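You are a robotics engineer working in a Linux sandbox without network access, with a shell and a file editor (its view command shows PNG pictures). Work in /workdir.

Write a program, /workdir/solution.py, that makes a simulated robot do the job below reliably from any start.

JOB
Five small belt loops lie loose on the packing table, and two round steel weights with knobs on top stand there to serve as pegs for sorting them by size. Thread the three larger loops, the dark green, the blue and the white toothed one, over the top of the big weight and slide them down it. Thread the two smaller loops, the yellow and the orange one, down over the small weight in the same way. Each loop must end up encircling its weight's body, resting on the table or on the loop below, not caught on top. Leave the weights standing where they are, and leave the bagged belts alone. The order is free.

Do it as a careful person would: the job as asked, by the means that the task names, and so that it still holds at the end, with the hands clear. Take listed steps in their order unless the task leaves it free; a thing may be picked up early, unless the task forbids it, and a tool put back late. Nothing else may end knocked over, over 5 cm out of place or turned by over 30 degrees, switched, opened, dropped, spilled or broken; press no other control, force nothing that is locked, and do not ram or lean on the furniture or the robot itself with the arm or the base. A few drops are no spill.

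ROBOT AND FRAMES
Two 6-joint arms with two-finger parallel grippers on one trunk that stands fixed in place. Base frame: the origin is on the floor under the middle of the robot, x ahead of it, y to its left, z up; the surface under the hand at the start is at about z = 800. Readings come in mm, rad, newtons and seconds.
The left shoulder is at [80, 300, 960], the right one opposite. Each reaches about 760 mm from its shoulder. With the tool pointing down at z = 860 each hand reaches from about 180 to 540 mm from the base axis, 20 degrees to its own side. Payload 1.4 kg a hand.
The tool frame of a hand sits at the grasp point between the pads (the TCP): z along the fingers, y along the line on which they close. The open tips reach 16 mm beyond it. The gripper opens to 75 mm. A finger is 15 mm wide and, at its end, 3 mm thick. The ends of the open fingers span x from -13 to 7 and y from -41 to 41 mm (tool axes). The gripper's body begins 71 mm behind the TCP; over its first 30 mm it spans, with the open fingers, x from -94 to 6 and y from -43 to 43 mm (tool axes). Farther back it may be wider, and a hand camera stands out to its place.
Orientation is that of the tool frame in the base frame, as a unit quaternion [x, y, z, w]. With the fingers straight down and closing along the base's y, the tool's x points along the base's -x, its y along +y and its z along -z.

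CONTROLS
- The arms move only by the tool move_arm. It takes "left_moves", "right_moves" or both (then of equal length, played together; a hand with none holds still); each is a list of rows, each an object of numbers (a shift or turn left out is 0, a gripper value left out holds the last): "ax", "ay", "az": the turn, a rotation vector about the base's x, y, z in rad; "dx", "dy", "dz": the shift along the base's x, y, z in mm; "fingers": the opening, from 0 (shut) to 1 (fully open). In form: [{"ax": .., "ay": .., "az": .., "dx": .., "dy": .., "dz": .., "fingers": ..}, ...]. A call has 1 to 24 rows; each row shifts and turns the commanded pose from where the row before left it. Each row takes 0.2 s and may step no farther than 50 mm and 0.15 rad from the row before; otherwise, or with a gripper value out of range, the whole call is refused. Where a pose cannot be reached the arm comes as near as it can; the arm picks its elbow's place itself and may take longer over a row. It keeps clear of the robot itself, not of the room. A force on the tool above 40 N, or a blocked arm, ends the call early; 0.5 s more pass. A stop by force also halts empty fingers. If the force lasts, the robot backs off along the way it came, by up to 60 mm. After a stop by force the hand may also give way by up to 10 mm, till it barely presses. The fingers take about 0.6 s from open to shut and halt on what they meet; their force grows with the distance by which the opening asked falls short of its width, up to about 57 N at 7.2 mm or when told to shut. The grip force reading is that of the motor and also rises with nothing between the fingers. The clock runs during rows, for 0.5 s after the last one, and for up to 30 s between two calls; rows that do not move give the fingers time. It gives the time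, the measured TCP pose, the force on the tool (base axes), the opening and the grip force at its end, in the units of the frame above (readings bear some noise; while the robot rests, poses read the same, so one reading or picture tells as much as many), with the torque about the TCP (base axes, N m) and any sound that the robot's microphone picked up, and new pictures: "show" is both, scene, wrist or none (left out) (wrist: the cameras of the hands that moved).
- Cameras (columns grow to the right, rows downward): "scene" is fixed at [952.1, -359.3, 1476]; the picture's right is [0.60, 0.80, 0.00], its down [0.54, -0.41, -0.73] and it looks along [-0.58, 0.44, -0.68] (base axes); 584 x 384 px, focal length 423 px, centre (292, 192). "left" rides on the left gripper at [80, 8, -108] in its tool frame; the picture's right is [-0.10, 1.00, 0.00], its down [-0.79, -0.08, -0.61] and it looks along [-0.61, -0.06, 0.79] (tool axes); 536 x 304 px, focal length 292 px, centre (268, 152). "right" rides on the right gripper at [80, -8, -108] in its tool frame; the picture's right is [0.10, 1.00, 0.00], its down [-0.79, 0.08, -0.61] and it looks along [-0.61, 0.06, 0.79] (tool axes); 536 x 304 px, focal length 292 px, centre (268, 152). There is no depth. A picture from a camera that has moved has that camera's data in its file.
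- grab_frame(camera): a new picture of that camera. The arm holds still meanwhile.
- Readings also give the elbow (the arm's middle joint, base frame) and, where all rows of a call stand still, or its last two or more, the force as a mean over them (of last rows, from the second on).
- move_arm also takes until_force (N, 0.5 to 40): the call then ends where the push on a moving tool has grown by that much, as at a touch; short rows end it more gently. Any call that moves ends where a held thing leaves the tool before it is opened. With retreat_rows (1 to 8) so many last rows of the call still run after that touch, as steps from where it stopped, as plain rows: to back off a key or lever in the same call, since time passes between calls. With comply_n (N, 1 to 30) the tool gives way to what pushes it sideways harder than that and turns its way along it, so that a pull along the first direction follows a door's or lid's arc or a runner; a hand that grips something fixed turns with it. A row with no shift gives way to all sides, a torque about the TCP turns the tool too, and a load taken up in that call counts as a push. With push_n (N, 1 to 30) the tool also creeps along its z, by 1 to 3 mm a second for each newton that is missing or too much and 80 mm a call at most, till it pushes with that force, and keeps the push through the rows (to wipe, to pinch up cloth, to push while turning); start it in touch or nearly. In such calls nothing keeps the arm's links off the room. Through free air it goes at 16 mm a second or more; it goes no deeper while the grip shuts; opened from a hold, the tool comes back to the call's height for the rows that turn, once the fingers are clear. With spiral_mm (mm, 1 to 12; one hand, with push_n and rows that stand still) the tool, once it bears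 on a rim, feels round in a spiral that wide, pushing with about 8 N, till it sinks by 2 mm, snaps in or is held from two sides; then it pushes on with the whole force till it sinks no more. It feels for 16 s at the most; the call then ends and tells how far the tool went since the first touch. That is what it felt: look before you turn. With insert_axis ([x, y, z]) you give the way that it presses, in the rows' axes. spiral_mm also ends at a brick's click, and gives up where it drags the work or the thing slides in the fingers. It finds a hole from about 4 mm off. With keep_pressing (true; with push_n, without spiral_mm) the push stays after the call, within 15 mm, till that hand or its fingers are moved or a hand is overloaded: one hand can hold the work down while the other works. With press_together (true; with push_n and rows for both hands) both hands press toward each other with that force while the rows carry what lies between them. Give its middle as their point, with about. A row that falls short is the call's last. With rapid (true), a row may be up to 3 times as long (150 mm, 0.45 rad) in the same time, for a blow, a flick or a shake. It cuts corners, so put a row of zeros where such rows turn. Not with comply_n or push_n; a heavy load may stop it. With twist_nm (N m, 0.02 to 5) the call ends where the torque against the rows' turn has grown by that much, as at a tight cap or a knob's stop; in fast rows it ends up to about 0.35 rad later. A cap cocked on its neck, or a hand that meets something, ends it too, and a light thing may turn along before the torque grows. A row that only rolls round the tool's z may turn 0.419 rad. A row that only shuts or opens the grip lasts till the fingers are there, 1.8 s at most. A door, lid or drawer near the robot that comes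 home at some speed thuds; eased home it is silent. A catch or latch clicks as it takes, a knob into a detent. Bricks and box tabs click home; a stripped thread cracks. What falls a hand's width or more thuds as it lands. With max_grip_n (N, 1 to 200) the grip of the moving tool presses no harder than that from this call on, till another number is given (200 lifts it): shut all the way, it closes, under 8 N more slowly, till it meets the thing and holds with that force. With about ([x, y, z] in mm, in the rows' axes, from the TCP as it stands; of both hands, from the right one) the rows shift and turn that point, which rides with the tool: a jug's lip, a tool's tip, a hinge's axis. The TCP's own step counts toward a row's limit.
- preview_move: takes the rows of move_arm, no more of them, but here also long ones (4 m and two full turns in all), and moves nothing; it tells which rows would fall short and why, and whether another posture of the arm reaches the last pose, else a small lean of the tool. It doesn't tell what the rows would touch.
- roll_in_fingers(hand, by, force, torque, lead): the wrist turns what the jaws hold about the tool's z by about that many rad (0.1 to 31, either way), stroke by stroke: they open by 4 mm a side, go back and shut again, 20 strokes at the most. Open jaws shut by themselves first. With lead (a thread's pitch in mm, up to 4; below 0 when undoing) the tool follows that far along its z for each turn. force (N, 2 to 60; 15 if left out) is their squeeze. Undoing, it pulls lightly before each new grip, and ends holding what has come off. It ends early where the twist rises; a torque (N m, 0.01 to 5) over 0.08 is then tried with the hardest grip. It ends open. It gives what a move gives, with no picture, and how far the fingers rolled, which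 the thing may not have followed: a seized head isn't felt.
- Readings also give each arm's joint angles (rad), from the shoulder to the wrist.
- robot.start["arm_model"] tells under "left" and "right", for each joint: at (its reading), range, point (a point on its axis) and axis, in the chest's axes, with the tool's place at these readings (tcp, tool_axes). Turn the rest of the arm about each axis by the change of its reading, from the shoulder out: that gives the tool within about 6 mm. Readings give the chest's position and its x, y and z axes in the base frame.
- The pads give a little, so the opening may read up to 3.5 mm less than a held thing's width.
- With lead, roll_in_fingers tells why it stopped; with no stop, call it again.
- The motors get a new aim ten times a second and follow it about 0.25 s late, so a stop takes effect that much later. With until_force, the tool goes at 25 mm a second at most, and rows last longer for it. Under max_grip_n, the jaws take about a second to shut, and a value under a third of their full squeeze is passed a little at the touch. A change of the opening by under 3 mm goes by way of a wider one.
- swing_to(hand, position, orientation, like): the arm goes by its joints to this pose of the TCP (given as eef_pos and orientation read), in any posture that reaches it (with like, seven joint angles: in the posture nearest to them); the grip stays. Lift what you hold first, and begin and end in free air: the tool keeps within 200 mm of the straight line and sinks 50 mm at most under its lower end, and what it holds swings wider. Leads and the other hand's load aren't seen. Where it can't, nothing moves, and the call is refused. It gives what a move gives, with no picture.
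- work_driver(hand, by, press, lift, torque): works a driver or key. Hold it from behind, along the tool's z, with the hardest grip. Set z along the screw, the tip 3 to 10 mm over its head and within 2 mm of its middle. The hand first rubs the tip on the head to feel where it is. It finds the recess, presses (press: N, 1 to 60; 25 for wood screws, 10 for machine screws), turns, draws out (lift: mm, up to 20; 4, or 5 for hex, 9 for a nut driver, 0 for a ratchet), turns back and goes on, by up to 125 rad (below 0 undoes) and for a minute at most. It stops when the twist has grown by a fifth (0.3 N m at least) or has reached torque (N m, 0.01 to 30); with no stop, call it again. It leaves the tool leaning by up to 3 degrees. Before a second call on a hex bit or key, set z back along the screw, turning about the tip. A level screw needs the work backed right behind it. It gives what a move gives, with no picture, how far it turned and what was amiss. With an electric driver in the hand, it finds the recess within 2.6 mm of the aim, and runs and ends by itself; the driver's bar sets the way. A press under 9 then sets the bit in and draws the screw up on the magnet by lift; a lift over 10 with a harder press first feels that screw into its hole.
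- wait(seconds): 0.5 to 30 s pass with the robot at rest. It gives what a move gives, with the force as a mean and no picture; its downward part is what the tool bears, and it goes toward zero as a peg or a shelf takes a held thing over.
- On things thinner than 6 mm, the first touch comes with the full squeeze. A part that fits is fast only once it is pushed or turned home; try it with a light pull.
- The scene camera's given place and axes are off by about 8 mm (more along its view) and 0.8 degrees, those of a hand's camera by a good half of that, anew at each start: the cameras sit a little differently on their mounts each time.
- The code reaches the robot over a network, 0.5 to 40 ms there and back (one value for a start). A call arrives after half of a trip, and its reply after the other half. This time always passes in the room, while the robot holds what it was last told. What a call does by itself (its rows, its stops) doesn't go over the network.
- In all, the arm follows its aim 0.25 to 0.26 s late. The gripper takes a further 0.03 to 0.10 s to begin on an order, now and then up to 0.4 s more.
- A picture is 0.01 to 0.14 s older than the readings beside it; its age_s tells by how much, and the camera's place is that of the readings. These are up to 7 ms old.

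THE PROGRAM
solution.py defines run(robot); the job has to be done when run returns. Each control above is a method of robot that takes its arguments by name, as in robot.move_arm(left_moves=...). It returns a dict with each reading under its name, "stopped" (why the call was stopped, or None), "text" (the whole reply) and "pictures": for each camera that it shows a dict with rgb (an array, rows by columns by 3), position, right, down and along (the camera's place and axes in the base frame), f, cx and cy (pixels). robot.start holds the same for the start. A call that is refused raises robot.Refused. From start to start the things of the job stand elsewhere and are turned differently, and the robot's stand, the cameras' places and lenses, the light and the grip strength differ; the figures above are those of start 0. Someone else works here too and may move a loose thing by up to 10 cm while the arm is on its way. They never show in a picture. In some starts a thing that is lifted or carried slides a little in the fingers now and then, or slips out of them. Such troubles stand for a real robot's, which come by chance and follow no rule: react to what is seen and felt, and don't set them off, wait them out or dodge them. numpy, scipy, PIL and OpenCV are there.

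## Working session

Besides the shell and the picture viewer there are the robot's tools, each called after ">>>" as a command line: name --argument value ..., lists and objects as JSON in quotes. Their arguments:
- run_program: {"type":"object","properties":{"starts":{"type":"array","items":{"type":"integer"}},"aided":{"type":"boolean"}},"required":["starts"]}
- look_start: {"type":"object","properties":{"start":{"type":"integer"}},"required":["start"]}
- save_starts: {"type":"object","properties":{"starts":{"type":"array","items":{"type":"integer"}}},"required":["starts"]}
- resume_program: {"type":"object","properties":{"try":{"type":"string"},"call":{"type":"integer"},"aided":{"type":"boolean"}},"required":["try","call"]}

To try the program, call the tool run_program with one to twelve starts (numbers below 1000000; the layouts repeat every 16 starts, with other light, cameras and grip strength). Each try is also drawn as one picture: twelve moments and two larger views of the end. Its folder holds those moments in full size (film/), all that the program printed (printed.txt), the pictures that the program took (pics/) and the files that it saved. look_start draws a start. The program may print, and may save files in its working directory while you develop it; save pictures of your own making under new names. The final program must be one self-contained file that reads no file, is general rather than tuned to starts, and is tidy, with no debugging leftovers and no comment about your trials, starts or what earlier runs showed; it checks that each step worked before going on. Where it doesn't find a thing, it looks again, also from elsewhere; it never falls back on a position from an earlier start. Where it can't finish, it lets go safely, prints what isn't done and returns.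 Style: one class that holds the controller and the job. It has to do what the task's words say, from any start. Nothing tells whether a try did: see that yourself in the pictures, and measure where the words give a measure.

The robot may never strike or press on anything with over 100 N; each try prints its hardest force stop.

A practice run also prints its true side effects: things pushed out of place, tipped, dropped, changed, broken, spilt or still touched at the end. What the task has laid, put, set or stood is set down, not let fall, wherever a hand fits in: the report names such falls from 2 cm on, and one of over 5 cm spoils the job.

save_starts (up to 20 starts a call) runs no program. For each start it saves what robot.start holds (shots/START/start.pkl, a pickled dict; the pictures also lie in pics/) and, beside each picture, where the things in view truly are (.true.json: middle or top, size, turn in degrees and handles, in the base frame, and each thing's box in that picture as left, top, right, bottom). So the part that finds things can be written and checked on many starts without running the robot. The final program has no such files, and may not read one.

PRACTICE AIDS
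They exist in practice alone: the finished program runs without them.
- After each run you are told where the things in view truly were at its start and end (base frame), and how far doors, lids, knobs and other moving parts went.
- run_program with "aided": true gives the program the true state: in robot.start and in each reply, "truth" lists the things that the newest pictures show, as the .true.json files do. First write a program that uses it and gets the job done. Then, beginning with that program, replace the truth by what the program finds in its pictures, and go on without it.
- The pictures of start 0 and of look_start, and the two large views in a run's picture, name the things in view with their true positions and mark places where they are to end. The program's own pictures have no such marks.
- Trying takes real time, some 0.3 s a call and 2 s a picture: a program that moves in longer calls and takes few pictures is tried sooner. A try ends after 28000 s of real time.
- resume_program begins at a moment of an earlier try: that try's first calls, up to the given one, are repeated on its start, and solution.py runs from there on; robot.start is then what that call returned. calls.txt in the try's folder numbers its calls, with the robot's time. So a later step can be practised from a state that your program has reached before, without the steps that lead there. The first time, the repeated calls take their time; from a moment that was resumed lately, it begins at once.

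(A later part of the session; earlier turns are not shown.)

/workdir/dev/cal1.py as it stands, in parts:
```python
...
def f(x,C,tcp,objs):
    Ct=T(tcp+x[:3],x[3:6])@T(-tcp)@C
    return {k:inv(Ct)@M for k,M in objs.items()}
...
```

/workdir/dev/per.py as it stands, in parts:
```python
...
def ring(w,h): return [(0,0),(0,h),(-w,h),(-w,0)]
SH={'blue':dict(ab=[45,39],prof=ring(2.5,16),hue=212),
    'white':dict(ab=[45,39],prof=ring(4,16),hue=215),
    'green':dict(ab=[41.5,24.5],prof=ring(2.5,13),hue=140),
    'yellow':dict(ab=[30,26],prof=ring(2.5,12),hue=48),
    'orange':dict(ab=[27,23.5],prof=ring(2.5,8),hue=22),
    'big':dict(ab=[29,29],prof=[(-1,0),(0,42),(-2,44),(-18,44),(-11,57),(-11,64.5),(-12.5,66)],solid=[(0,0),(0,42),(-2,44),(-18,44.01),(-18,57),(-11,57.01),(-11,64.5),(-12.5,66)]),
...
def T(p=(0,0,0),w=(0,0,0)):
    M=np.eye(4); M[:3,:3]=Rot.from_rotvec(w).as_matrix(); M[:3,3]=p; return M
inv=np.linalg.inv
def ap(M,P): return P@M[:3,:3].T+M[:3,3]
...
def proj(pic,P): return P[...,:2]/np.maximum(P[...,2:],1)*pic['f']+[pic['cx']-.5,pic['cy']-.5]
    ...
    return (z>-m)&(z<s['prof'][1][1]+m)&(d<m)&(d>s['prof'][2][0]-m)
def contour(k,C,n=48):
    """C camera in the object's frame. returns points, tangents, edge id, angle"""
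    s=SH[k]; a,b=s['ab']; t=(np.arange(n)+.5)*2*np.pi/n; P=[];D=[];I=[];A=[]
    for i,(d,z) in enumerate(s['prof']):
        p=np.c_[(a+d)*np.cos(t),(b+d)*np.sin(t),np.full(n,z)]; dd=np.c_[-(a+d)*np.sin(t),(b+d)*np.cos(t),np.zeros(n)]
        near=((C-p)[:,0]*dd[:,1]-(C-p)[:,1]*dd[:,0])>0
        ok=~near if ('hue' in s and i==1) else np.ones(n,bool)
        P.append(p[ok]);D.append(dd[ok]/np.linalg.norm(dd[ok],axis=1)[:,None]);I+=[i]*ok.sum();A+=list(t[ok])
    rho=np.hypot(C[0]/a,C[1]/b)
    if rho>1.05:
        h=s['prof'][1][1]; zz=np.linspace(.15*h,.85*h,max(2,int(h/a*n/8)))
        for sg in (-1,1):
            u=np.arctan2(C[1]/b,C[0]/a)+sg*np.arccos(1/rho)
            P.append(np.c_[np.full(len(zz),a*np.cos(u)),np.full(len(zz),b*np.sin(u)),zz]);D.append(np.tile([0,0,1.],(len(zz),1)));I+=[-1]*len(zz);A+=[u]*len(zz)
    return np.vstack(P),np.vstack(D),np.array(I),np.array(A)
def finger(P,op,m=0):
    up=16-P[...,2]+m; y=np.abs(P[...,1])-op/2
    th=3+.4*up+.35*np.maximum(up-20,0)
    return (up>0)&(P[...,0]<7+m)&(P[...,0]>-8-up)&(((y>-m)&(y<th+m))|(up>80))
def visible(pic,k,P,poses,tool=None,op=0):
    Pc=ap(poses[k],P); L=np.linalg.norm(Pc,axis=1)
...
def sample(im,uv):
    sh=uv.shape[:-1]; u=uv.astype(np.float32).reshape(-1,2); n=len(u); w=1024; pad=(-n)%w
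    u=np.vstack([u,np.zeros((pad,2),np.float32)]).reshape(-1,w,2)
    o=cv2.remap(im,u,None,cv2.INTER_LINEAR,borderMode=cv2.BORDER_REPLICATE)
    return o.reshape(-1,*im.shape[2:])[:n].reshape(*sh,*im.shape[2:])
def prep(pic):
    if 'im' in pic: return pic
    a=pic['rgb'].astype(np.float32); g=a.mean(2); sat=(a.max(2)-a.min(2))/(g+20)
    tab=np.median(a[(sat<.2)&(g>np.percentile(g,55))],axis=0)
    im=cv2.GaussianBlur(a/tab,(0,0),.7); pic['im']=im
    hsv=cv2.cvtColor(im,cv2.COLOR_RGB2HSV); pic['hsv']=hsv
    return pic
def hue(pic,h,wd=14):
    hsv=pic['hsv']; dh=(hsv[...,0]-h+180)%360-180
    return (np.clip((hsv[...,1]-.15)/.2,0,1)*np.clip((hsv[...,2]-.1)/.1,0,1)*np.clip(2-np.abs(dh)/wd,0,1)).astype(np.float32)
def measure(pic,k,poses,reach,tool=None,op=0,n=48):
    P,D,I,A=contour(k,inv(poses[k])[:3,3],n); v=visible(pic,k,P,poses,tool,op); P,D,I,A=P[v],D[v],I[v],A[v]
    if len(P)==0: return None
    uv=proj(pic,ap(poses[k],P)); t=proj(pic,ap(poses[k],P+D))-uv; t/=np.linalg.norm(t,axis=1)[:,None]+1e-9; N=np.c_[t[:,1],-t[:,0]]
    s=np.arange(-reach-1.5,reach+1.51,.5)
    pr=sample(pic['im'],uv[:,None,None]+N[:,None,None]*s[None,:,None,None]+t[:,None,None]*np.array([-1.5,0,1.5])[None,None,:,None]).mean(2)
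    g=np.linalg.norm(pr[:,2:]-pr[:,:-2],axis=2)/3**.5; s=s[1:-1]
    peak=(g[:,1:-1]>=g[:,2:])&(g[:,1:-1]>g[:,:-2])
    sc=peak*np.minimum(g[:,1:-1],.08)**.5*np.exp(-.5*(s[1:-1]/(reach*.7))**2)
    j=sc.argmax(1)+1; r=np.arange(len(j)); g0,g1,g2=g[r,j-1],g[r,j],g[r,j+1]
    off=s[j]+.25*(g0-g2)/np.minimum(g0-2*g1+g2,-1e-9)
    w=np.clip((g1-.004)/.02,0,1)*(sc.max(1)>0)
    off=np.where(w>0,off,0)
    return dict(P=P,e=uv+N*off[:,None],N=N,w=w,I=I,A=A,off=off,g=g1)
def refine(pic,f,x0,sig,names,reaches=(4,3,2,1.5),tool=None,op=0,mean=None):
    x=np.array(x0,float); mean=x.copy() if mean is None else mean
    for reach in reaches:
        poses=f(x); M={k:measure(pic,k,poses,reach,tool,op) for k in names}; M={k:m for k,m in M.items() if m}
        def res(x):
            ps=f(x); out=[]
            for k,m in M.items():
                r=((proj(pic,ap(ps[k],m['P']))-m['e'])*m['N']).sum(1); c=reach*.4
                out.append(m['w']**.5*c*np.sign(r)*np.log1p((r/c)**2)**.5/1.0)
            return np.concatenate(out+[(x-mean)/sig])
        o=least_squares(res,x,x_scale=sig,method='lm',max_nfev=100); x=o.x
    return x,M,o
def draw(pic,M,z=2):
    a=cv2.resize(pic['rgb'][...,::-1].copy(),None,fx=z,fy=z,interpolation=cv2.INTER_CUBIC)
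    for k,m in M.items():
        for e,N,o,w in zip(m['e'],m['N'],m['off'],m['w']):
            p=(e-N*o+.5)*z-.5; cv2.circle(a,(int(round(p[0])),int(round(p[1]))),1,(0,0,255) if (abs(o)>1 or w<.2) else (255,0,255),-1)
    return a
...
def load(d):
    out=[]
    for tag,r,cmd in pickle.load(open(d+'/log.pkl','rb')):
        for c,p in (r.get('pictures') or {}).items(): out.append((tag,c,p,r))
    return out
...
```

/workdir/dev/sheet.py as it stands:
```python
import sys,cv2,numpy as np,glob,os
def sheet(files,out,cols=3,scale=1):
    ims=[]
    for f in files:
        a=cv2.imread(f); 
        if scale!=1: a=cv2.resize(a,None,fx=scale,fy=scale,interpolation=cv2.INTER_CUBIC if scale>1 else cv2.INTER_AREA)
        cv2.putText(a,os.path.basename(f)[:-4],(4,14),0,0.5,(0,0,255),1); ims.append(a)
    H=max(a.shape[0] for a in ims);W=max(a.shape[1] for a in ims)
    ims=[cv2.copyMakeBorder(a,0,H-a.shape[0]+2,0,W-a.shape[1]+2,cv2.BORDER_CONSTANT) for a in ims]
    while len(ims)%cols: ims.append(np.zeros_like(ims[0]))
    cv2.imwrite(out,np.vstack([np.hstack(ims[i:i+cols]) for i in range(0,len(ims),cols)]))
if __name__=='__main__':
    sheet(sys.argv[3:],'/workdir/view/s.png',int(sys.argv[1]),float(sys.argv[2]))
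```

View /workdir/view/s.png

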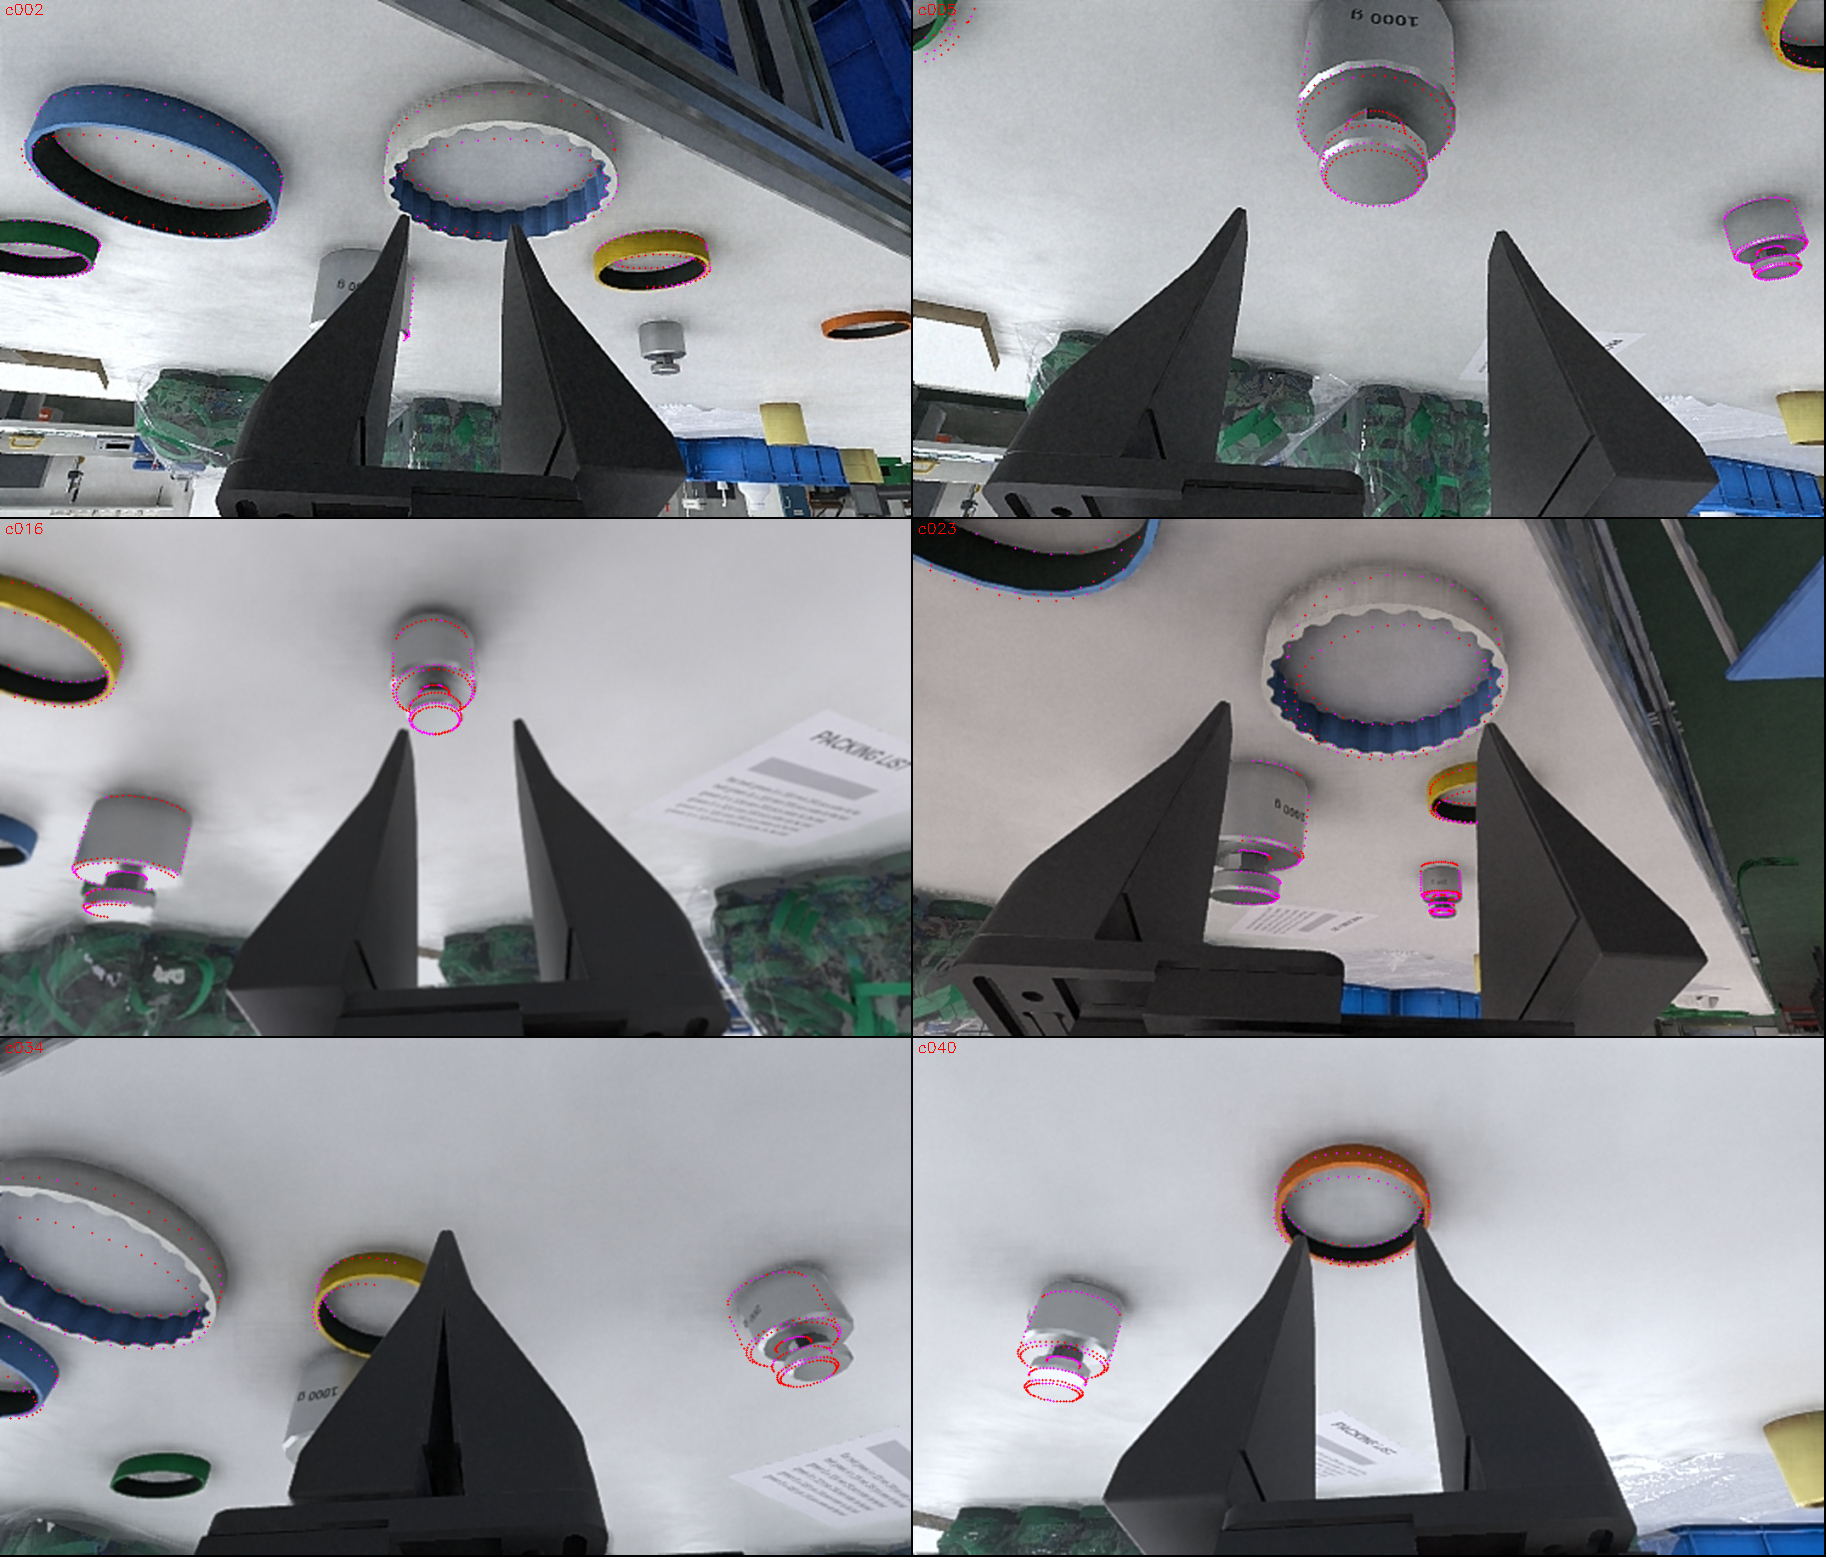

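```bash
cd /workdir; python3 - <<'EOF'
import re
s=open('dev/per.py').read()
a=s.index('def contour'); b=s.index('def finger')
s=s[:a]+'''def contour(k,C,n=48):
    """rows: point(3), tangent(3), point on the marked side(3), class, id, angle"""
    s=SH[k]; a,b=s['ab']; t=(np.arange(n)+.5)*2*np.pi/n; rows=[]
    at=lambda t,d,z:np.c_[(a+d)*np.cos(t),(b+d)*np.sin(t),z+0*t]
    h=s['prof'][1][1]; w=s['prof'][2][0]
    for i,(d,z) in enumerate(s['prof']):
        p=at(t,d,z); dd=at(t+.01,d,z)-at(t-.01,d,z); dd/=np.linalg.norm(dd,axis=1)[:,None]
        near=np.cross(dd,C-p)[:,2]<0
        if 'hue' not in s: cl=0*t
        elif k=='white': cl=[np.where(near,0,-1),np.where(near,-1,0),np.where(near,0,1),np.where(near,-1,1)][i]
        else: cl=[np.where(near,1,-1),np.where(near,-1,2),np.where(near,1,-1),np.where(near,-1,2)][i]
        rows.append(np.c_[p,dd,at(t,w if k=='white' else w/2,z+(1 if z==0 else -1)*(1 if k=='white' else -w/2)),cl,i+0*t,t][cl>=0])
    rho=np.hypot(C[0]/a,C[1]/b)
    if rho>1.05:
        zz=np.linspace(.15*h,.85*h,max(2,int(h/a*n/8)))
        for sg in (-1,1):
            u=np.arctan2(C[1]/b,C[0]/a)+sg*np.arccos(1/rho)+0*zz
            rows.append(np.c_[at(u,0,zz),0*zz,0*zz,1+0*zz,at(u,-1,zz),('hue' in s and k!='white')+0*zz,-1+0*zz,u])
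    return np.vstack(rows)
'''+s[b:]
a=s.index('def measure'); b=s.index('def refine')
s=s[:a]+'''def maps(pic,k):
    if k not in pic:
        dark=np.clip((.42-pic['hsv'][...,2])/.17,0,1)
        m=hue(pic,SH[k]['hue']) if 'hue' in SH[k] else 0*dark
        pic[k]=np.dstack([pic['im'],m,np.maximum(m,dark)]).astype(np.float32)
    return pic[k]
def measure(pic,k,poses,reach,tool=None,op=0,n=48):
    Z=contour(k,inv(poses[k])[:3,3],n); Z=Z[visible(pic,k,Z[:,:3],poses,tool,op)]
    if reach>5 and k=='white': Z=Z[Z[:,9]>0]
    if len(Z)==0: return None
    P=Z[:,:3]; cl=Z[:,9].astype(int)
    uv=proj(pic,ap(poses[k],P)); t=proj(pic,ap(poses[k],P+Z[:,3:6]))-uv; t/=np.linalg.norm(t,axis=1)[:,None]+1e-9; N=np.c_[t[:,1],-t[:,0]]
    N*=np.where(((proj(pic,ap(poses[k],Z[:,6:9]))-uv)*N).sum(1)>0,-1,1)[:,None]
    s=np.arange(-reach-2.5,reach+2.51,.5); m=maps(pic,k)
    U=uv[:,None,None]+N[:,None,None]*s[None,:,None,None]+t[:,None,None]*np.array([-1.5,0,1.5])[None,None,:,None]
    pr=sample(m[...,:3],U).mean(2); mk=sample(np.ascontiguousarray(m[...,3:]),U).mean(2)
    r=np.arange(len(P)); mk=mk[r,:,np.maximum(cl-1,0)]
    gate=np.where(cl[:,None]>0,np.clip((mk[:,:-10]-mk[:,10:]-.15)/.5,0,1),1)
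    g=np.linalg.norm(pr[:,5:-3]-pr[:,3:-5],axis=2)/3**.5; s=s[5:-5]
    peak=(g[:,1:-1]>=g[:,2:])&(g[:,1:-1]>g[:,:-2])
    sc=peak*gate*np.minimum(g[:,1:-1],np.where(cl>0,.3,.08)[:,None])**.5*np.exp(-.5*(s/(reach*.7))**2)
    j=sc.argmax(1); g0,g1,g2=g[r,j],g[r,j+1],g[r,j+2]
    off=s[j]+.25*(g0-g2)/np.minimum(g0-2*g1+g2,-1e-9)
    w=np.where(cl>0,np.clip((g1-.015)/.04,0,1),np.clip((g1-.004)/.02,0,1)*.6)*(sc.max(1)>0)*gate[r,j]
    off=np.where(w>0,off,0)
    return dict(P=P,e=uv+N*off[:,None],N=N,w=w,I=Z[:,10].astype(int),A=Z[:,11],off=off,g=g1,cl=cl)
'''+s[b:]
s=s.replace("M={k:measure(pic,k,poses,reach,tool,op) for k in names}","M={k:measure(pic,k,poses,reach,tool,op) for k in names if reach<=5 or 'hue' in SH[k]}")
s=s.replace("def draw(pic,M,z=2):","def clean(pic): return {k:pic[k] for k in ('rgb','position','right','down','along','f','cx','cy')}\ndef draw(pic,M,z=2):")
open('dev/per.py','w').write(s)
EOF
cat > dev/cal2.py <<'EOF'
import sys; sys.path.insert(0,'dev')
from per import *
from cal1 import f
D=pickle.load(open('dev/cal1.pkl','rb'))
for i,e in enumerate(D):
    pic=prep(clean(e['pic'])); sig=np.array([10,10,10,.05,.05,.05])
    F=lambda x:f(x,e['C'],e['tcp'],e['objs'])
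    best=None
    for x0 in (e['x'],np.zeros(6)):
        x,M,o=refine(pic,F,x0,sig,list(e['objs']),(20,14,9,6,4,3,2,1.5),e['tool'],e['op'],mean=np.zeros(6))
        good=np.concatenate([(np.abs(m['off'])<1)&(m['w']>.2) for m in M.values()])
        if best is None or good.mean()>best[0]: best=(good.mean(),x,M)
    e['good'],e['x'],M=best; x=e['x']
    print(e['d'][-2:],e['c'][0],i,x[:3].round(1),np.degrees(x[3:]).round(1),'%.2f'%e['good'],end='   ' if i%2==0 else '\n')
    cv2.imwrite('view/c%03d.png'%i,draw(pic,M))
pickle.dump(D,open('dev/cal2.pkl','wb'))
EOF
time python3 dev/cal2.py;  python3 dev/sheet.py 2 0.85 view/c002.png view/c023.png view/c034.png view/c040.png
```

```text
t8 r 0 [  1.9 -13.4  -2.1] [-2.2  5.   2.6] 0.54   t8 r 1 [ -2.2 -10.8   4.2] [-2.4  5.2  0.6] 0.56
t8 r 2 [-3.3 -3.4 -0.1] [-0.1  0.7 -3.3] 0.59   t8 r 3 [-22.1  -1.  -34.2] [ 6.9 -2.3 -7.7] 0.30
t8 r 4 [-16.7   2.7   6.5] [ 1.1 -0.8 -1.8] 0.47   t8 r 5 [-6.4 -2.8 -2.6] [ 0.   1.7 -2.6] 0.60
t8 r 6 [ 0.4 -3.2  2.9] [-2.   5.2  1.3] 0.47   t8 r 7 [ 2.5 -4.3 -4.5] [ 0.2  4.  -0.8] 0.46
t8 r 8 [-2.1 -4.8  1.5] [0.1 3.8 1.8] 0.58   t8 r 9 [-7.  -4.9  6.9] [-1.   3.   0.2] 0.88
t8 r 10 [ -6.7 -10.    7.2] [-1.1  3.8  0.3] 0.70   t8 r 11 [-2.9 -7.4  0.9] [-0.1  3.5  1. ] 0.75
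t8 l 12 [ 6.2 -7.  -5.7] [-3.4 -0.3  2.4] 0.32   t8 l 13 [  4.9 -13.8  -9. ] [-3.5 -0.3  2.2] 0.45
t8 l 14 [ 6.5 -5.3 -1.8] [-3.8  1.2  0.5] 0.36   t8 l 15 [ -9.1 -21.  -14.9] [-4.1 -6.4  1.8] 0.23
t8 l 16 [ 2.8 -4.   3.6] [-1.5 -0.6 -0.9] 0.47   t8 l 17 [ 0.4  2.7 13.6] [-0.5 -2.  -0.7] 0.36
t8 l 18 [ 12.1  -3.3 -16.5] [-3.3 -1.6 -0. ] 0.53   t8 l 19 [3.8 0.8 7.6] [-0.9  0.2  2.2] 0.65
t8 l 20 [10.8  0.9 -9.2] [-5.9  0.8  2.2] 0.65   21 r 21 [  1.3 -11.5   7.4] [4.6 5.6 0.6] 0.47
21 r 22 [-2.3 -4.8  1. ] [ 2.7  0.6 -0.3] 0.61   21 r 23 [-2.  -5.1 -0.1] [3.  1.1 0.4] 0.55
21 r 24 [-3.7  0.5  1.4] [ 2.   1.7 -2.2] 0.76   21 r 25 [-6.3 11.5 13.6] [-4.7  1.7 -1.6] 0.37
21 r 26 [-4.9  9.8 11.2] [-4.9  1.9 -1.9] 0.42   21 r 27 [ 3.8 -3.  -2. ] [ 3.8 -1.1 -1.2] 0.53
21 r 28 [-2.4  1.3 -1.9] [ 2.3 -0.9 -2.5] 0.58   21 r 29 [ 1.8  3.2 -8.6] [ 4.4 -2.1 -1.2] 0.40
21 r 30 [-6.   1.8  3.7] [ 1.8  1.3 -2.1] 0.80   21 r 31 [-6.3  1.2  4.1] [ 1.7  1.4 -2.6] 0.79
21 r 32 [-7.6  1.1  4.5] [ 2.1  0.9 -1.8] 0.90   21 l 33 [-0.8 -7.   1.8] [0.9 0.2 2.6] 0.67
21 l 34 [-1.4  8.8  3.4] [-0.2 -0.5 -1.1] 0.36   21 l 35 [ 5.5 10.9  2.4] [-1.2  3.4 -0.8] 0.36
21 l 36 [ 0.8 -6.6  9.6] [3.3 0.  0.7] 0.42   21 l 37 [-0.6  0.1  5.1] [ 1.2 -0.2 -0.2] 0.56
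21 l 38 [ 5.7 -8.8 20.9] [ 5.3 -1.3 -1.6] 0.47   21 l 39 [ 7.4  0.2 -3.1] [ 1.6  2.5 -3.6] 0.35
21 l 40 [12.4 -0.8  0.4] [ 1.9  6.5 -4.3] 0.39   21 l 41 [ 7.4  1.  -5.6] [  3.2   6.3 -13.8] 0.22
34 r 42 [-1.  -6.7  0.1] [-3.9  3.8 -3.6] 0.37   34 r 43 [ -2.9 -13.4  -9.1] [ 0.5 -0.2  0.6] 0.58
34 r 44 [ -0.8 -10.6  -7.8] [-0.9  1.9 -1.1] 0.70   34 r 45 [-3.4 -8.2 -5.5] [-1.3  2.3 -1.2] 0.48
34 r 46 [-0.1 -7.1 -8.3] [-1.1  4.  -0. ] 0.56   34 r 47 [ 5.4 -6.1 -5.2] [-0.9  3.8 -4.3] 0.49
34 r 48 [  6.3   6.5 -11.1] [-4.5 -1.5 -1.3] 0.53   34 r 49 [-1.5 -1.3 -1.1] [-0.7  2.9 -1.4] 0.73
34 r 50 [-1.6 -1.5 -2.4] [-0.5  2.9 -1.5] 0.62   34 r 51 [-3.4 -6.4 -3.2] [-2.6  1.6 -1.8] 0.64
34 r 52 [-2.4 -5.8 -5.3] [ 0.4  4.1 -3. ] 1.00   34 r 53 [-3.3 -3.3 -6.6] [-2.5  2.  -1.2] 0.41
34 l 54 [ 4.3 -1.1  9.6] [-0.2  6.7  2.5] 0.42   34 l 55 [ 4.9 -1.1  8.1] [-0.4  7.5  6.2] 0.35
34 l 56 [ 0.1 -1.8 -1.5] [-1.1 -0.3 -0.9] 0.35   34 l 57 [-7.9 -9.2 -8.7] [-1.9 -1.6  1.9] 0.22
34 l 58 [ -9.5 -11.6  -5. ] [-1.1  0.4  3.1] 0.30   34 l 59 [-14.8   3.1   7. ] [-0.7 -0.   1.6] 0.46
34 l 60 [ 3.6 -4.4 17.5] [0.  5.6 0.6] 0.63   34 l 61 [ 1.2 -1.9 12.8] [-0.8  5.9  0.1] 0.48
34 l 62 [ 2.4 -5.2 12.3] [0.4 2.7 0.6] 0.57   47 r 63 [-1.9 -1.9 -3.7] [ 2.   2.1 -1.4] 0.39
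47 r 64 [ 2.6  4.1 -6.2] [ 1.9  1.2 -0.4] 0.46   47 r 65 [ 0.5 -2.7 -6.6] [ 1.6  0.1 -3. ] 0.42
47 r 66 [-8.6 -0.1  9. ] [3.2 2.4 0.7] 0.31   47 r 67 [ 4.5  2.  -3.8] [0.4 1.4 1. ] 0.53
47 r 68 [-10.2   8.4   0.6] [ 1.4 -1.6 -2.4] 0.48   47 r 69 [-0.5  7.4 -0.5] [ 0.6 -0.2 -2.2] 0.68
47 r 70 [ 12.2   3.5 -14.4] [ 2.2 -1.4 -2.4] 0.50   47 r 71 [ 9.3  5.2 -6.7] [ 2.  -0.2 -1. ] 0.56
47 r 72 [ 3.1 -1.4 -0. ] [ 2.3  1.2 -2.1] 0.97   47 r 73 [ 2.9 -0.3  1.4] [ 2.   1.3 -2.5] 0.96
47 r 74 [ 3.1 -2.3  1.7] [ 2.1  1.2 -1.5] 0.98   47 l 75 [ 5.6 10.9  4.9] [ 2.4  7.  -2.7] 0.51
47 l 76 [ 5.9  9.6 12.9] [ 2.2  9.1 -1.7] 0.46   47 l 77 [  3.4   5.2 -10.8] [ 3.8  0.8 -0.7] 0.62
47 l 78 [-3.1  5.6  8.4] [4.9 2.3 0.6] 0.51   47 l 79 [ 1.2 -4.8 -3. ] [10.3  6.2  4.8] 0.39
47 l 80 [-1.6  3.6 -6. ] [4.5 2.5 0.1] 0.66   47 l 81 [-2.1  2.6 11.2] [ 5.6  7.3 -0.9] 0.59
47 l 82 [ 7.   7.4 -6.7] [ 1.   8.2 -2.5] 0.46   47 l 83 [ 3.5  8.9 -5.6] [ 2.9  5.1 -1.5] 0.51
real	1m50.602s
user	1m40.489s
sys	0m0.460s
```

View /workdir/view/s.png

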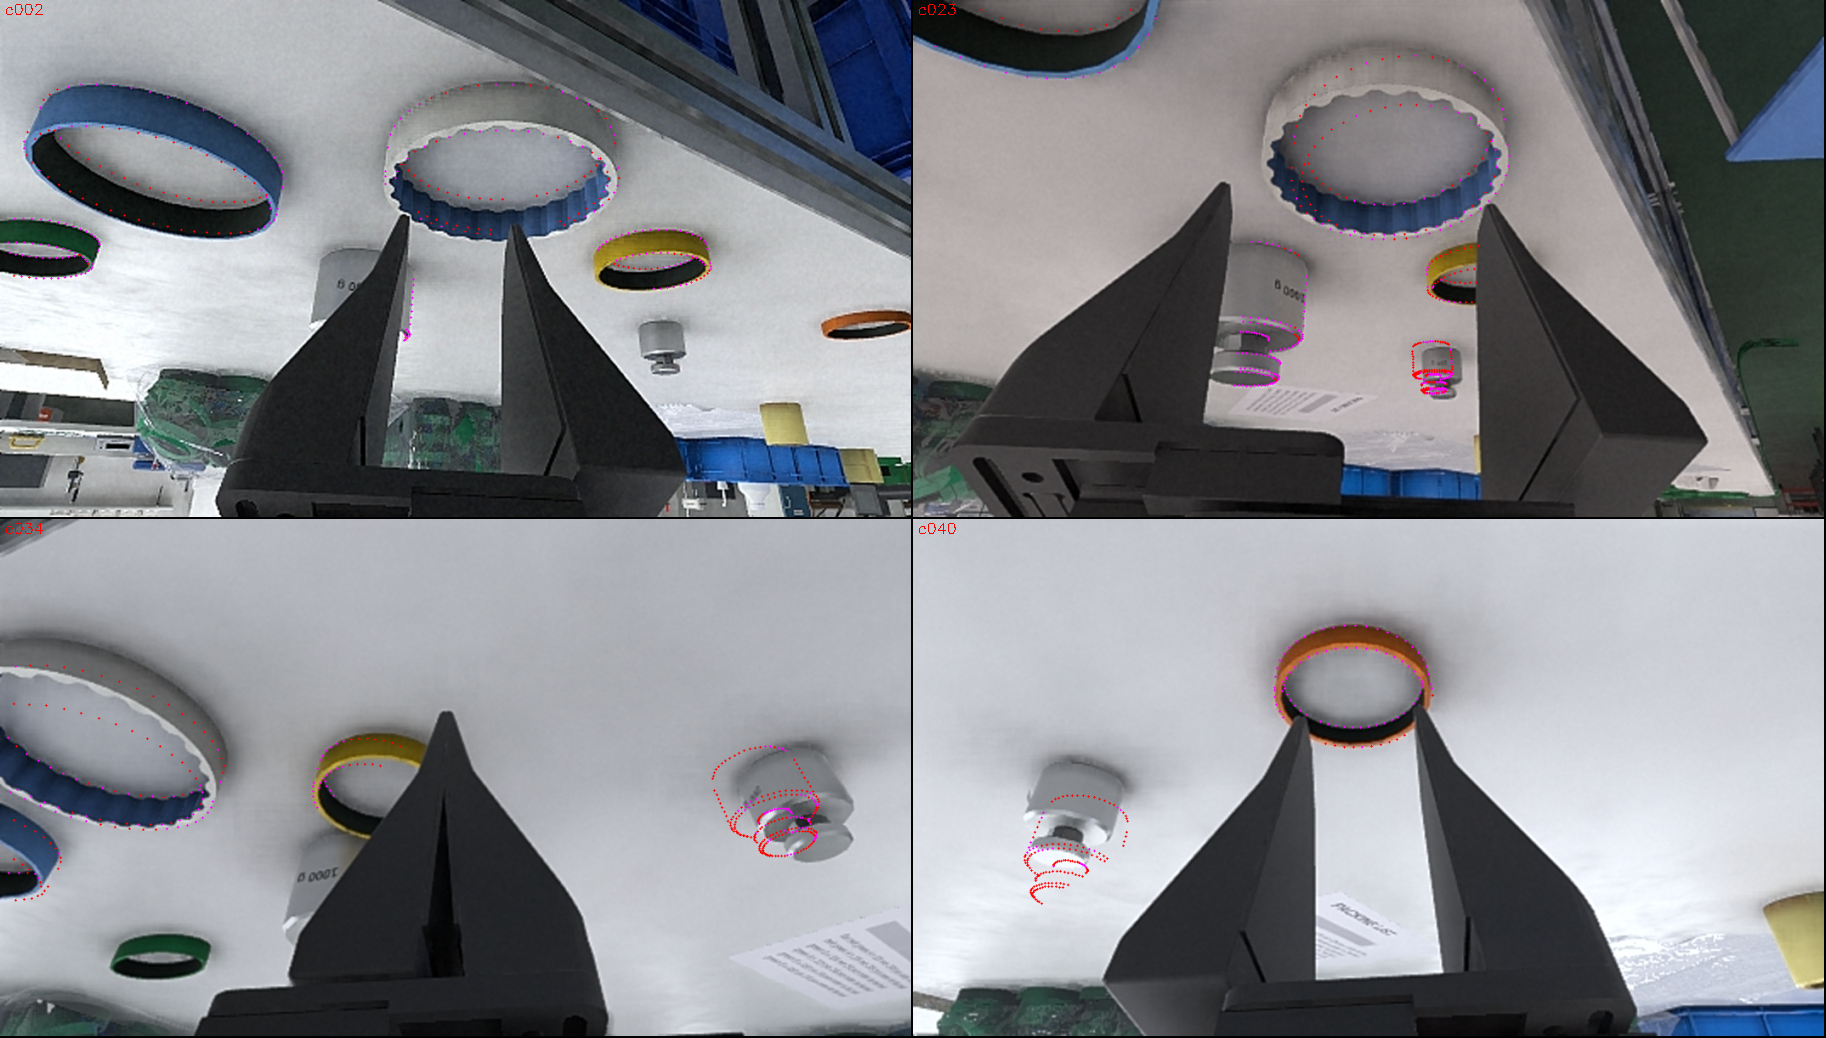

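```bash
cd /workdir; cat > dev/cal3.py <<'EOF'
import sys; sys.path.insert(0,'dev')
from per import *
from cal1 import f
import copy
D=pickle.load(open('dev/cal1.pkl','rb'))
names={'blue':'90 mm flat belt','white':'90 mm timing belt','green':'green belt','yellow':'60 mm flat belt','orange':'54 mm flat belt'}
ims=[]
for k in names:
  n=0
  for i,e in enumerate(D):
    if e['tag']!=names[k]: continue
    pic=prep(clean(e['pic'])); S0=copy.deepcopy(SH[k]); a0,b0=S0['ab']; h0=S0['prof'][1][1]; w0=-S0['prof'][2][0]
    objs={k:e['objs'][k]}; x=np.r_[e['x'],0,0,0,0,0]; sig=np.array([10,10,10,.04,.04,.04,.5,5,5,1,.5]); 
    def setS(x): SH[k]['ab']=[a0+x[6],b0+x[7]]; SH[k]['prof']=ring(w0+x[9],h0+x[8])
    F=lambda x:f(x,e['C'],e['tcp'],{k:objs[k]@T(w=[0,0,x[10]])})
    for reach in (20,14,10,7,5,4,3,2,1.5):
        setS(x); m=measure(pic,k,F(x),reach,e['tool'],e['op'],72)
        if m is None: break
        zf=m['P'][:,2]/(h0+x[8]); inner=m['I']>=2
        def res(x):
            d=-(w0+x[9])*inner; P=np.c_[(a0+x[6]+d)*np.cos(m['A']),(b0+x[7]+d)*np.sin(m['A']),zf*(h0+x[8])]
            r=((proj(pic,ap(F(x)[k],P))-m['e'])*m['N']).sum(1); c=reach*.4
            return np.r_[m['w']**.5*c*np.sign(r)*np.log1p((r/c)**2)**.5,x/sig]
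        x=least_squares(res,x,x_scale=sig,method='lm').x
    if m is not None and len(m['w'])>110:
        print(k,i,x[:3].round(0),np.degrees(x[3:6]).round(1),'a b h w',np.array([a0,b0,h0,w0])+x[6:10],'yaw %.0f'%np.degrees(x[10]),'%.2f'%((np.abs(m['off'])<.7)&(m['w']>.2)).mean(),len(m['w']))
        if n<2:
            a=draw(pic,{k:m},3); c=(m['e'].mean(0)*3).astype(int); a=cv2.copyMakeBorder(a,300,300,300,300,cv2.BORDER_CONSTANT); ims.append(a[c[1]+100:c[1]+500,c[0]+40:c[0]+560]); n+=1
    SH[k]=S0
while len(ims)%3: ims.append(ims[0]*0)
cv2.imwrite('view/s.png',np.vstack([np.hstack(ims[i:i+3]) for i in range(0,min(9,len(ims)),3)]))
EOF
time python3 dev/cal3.py
```

```text
blue 6 [-6. -3. -5.] [-0.7 -1.4 -0.1] a b h w [44.94 44.75 13.89  2.62] yaw -2 0.17 124
blue 7 [-6. -3. -4.] [-0.1 -1.  -0. ] a b h w [44.94 44.82 14.34  2.4 ] yaw -3 0.26 139
blue 27 [-2.  1. -3.] [ 1.7 -2.2  0.2] a b h w [44.97 43.78 13.58  2.44] yaw -27 0.96 114
blue 29 [-3.  1. -0.] [ 1.7  0.2 -0.1] a b h w [44.94 44.93 14.89  2.26] yaw 5 0.02 129
blue 69 [ 3.  2. -7.] [ 2.8 -0.6 -0. ] a b h w [45.02 45.25 14.54  2.42] yaw -10 0.91 124
blue 70 [ 5. -1. -7.] [ 2.7 -1.2 -0.2] a b h w [45.04 44.06 14.44  2.25] yaw 19 0.90 127
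blue 71 [ 3.  0. -4.] [ 2.3 -0.2  0.1] a b h w [45.   44.68 14.78  2.35] yaw -3 0.93 121
white 1 [-3. -5. -3.] [-1.7 -0.3 -0.1] a b h w [44.95 44.44 16.01  3.42] yaw -3 0.16 117
white 2 [ 2. -3. -2.] [-1.2  2.5 -0.2] a b h w [44.99 42.04 15.65  3.18] yaw 13 0.43 145
white 21 [-2.  2. -6.] [ 1.6 -0.2  0.1] a b h w [45.01 44.36 15.1   3.3 ] yaw -5 0.10 166
white 22 [ 1.  6. -2.] [1.  0.5 0.2] a b h w [45.03 43.38 15.38  3.15] yaw -6 0.65 130
white 23 [-2.  6. -2.] [0.7 1.  0.1] a b h w [45.02 43.35 15.31  3.37] yaw 1 0.62 188
white 42 [  3.  -8. -11.] [-2.  -1.1 -0.2] a b h w [45.09 42.54 14.84  3.49] yaw 25 0.45 145
white 43 [ 1. -6. -5.] [-1.1  1.8 -0. ] a b h w [44.93 46.83 15.96  3.38] yaw -17 0.61 152
white 44 [ 3. -8. -9.] [-0.4  2.  -0.1] a b h w [44.96 46.79 15.76  2.96] yaw -17 0.61 160
white 63 [ 3. -2. -6.] [ 1.7  1.9 -0.1] a b h w [45.02 45.22 16.12  2.91] yaw 0 0.65 115
white 64 [-1.  7. -5.] [-0.5 -0.3  0.1] a b h w [45.04 43.79 15.67  3.65] yaw -6 0.63 162
green 9 [-7. -4. -1.] [-0.4 -0.5 -0.1] a b h w [41.45 24.55 12.46  2.28] yaw 4 0.98 112
green 10 [-7. -8. -1.] [-0.4 -0.4 -0.2] a b h w [41.43 24.71 12.56  2.23] yaw 4 1.00 115
green 11 [-6. -6. -2.] [-0.3  0.2  0. ] a b h w [41.45 24.81 12.51  2.3 ] yaw 4 0.96 134
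green 30 [-7.  1.  2.] [ 2.2  0.1 -0. ] a b h w [41.44 25.   12.33  2.37] yaw 2 0.98 141
green 31 [-7. -0.  2.] [2.3 0.1 0. ] a b h w [41.44 25.02 12.29  2.36] yaw 2 0.97 140
green 32 [-7.  0.  3.] [2.4 0.4 0. ] a b h w [41.42 25.13 12.3   2.52] yaw 1 0.94 136
green 52 [-2. -5. -7.] [-0.8  1.6 -0. ] a b h w [41.55 24.51 12.45  2.09] yaw 1 1.00 134
green 53 [-2. -4. -9.] [-0.   1.8 -0. ] a b h w [41.54 24.18 12.4   2.04] yaw 2 0.98 121
green 72 [ 4. -2. -4.] [ 2.2 -1.6 -0.1] a b h w [41.56 25.71 12.19  2.42] yaw -3 0.95 136
green 73 [ 4. -1. -2.] [ 1.8 -0.7 -0. ] a b h w [41.54 25.49 12.31  2.58] yaw -1 0.90 134
green 74 [ 6. -1. -1.] [ 2. -1. -0.] a b h w [41.55 24.76 12.29  2.26] yaw -3 0.99 134
yellow 12 [-3. -7.  1.] [-1.8 -1.7 -0.1] a b h w [29.95 29.81 11.76  2.18] yaw -3 0.82 146
yellow 13 [-3. -7.  2.] [-1.4 -1.8 -0.1] a b h w [29.98 29.88 11.74  2.21] yaw -0 0.89 117
yellow 14 [-1. -8.  1.] [-2.1 -1.9 -0. ] a b h w [29.95 29.89 11.7   2.14] yaw 3 0.66 141
yellow 54 [-1. -0.  0.] [-0.1 -0.9 -0. ] a b h w [29.95 30.55 10.41  2.36] yaw 3 0.26 146
yellow 55 [-1.  1.  1.] [-0.3 -0.3  0.1] a b h w [29.95 30.26 10.93  2.23] yaw -8 0.10 139
yellow 56 [-2. -0.  2.] [-0.1  1.4 -0. ] a b h w [29.94 29.28 11.52  2.07] yaw -10 0.04 146
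yellow 75 [-1.  8. -6.] [2.4 0.5 0.6] a b h w [29.95 31.9   9.45  2.82] yaw 11 0.85 144
orange 20 [ 0. -1.  0.] [-0.5 -2.7  0. ] a b h w [26.98 26.74  6.7   2.44] yaw -5 0.84 146
orange 40 [ 4.  1. -0.] [-1. -1. -0.] a b h w [27.02 27.05  7.3   2.26] yaw 5 0.92 127
orange 41 [ 3.  5. -1.] [-0.1 -0.4 -0. ] a b h w [27.05 26.58  7.49  2.11] yaw -12 0.92 144
orange 61 [ 2. -3.  2.] [-0.7  0.5  0. ] a b h w [26.96 26.56  8.    2.55] yaw -4 0.03 141
orange 62 [ 2. -0.  2.] [ 0.   0.1 -0. ] a b h w [26.96 26.65  6.46  2.27] yaw -1 0.36 148
orange 82 [-4.  6. -9.] [ 2.4 -0.9  0.1] a b h w [26.98 28.9   6.26  2.43] yaw -19 0.88 146
real	0m22.281s
user	0m20.903s
sys	0m0.389s
```

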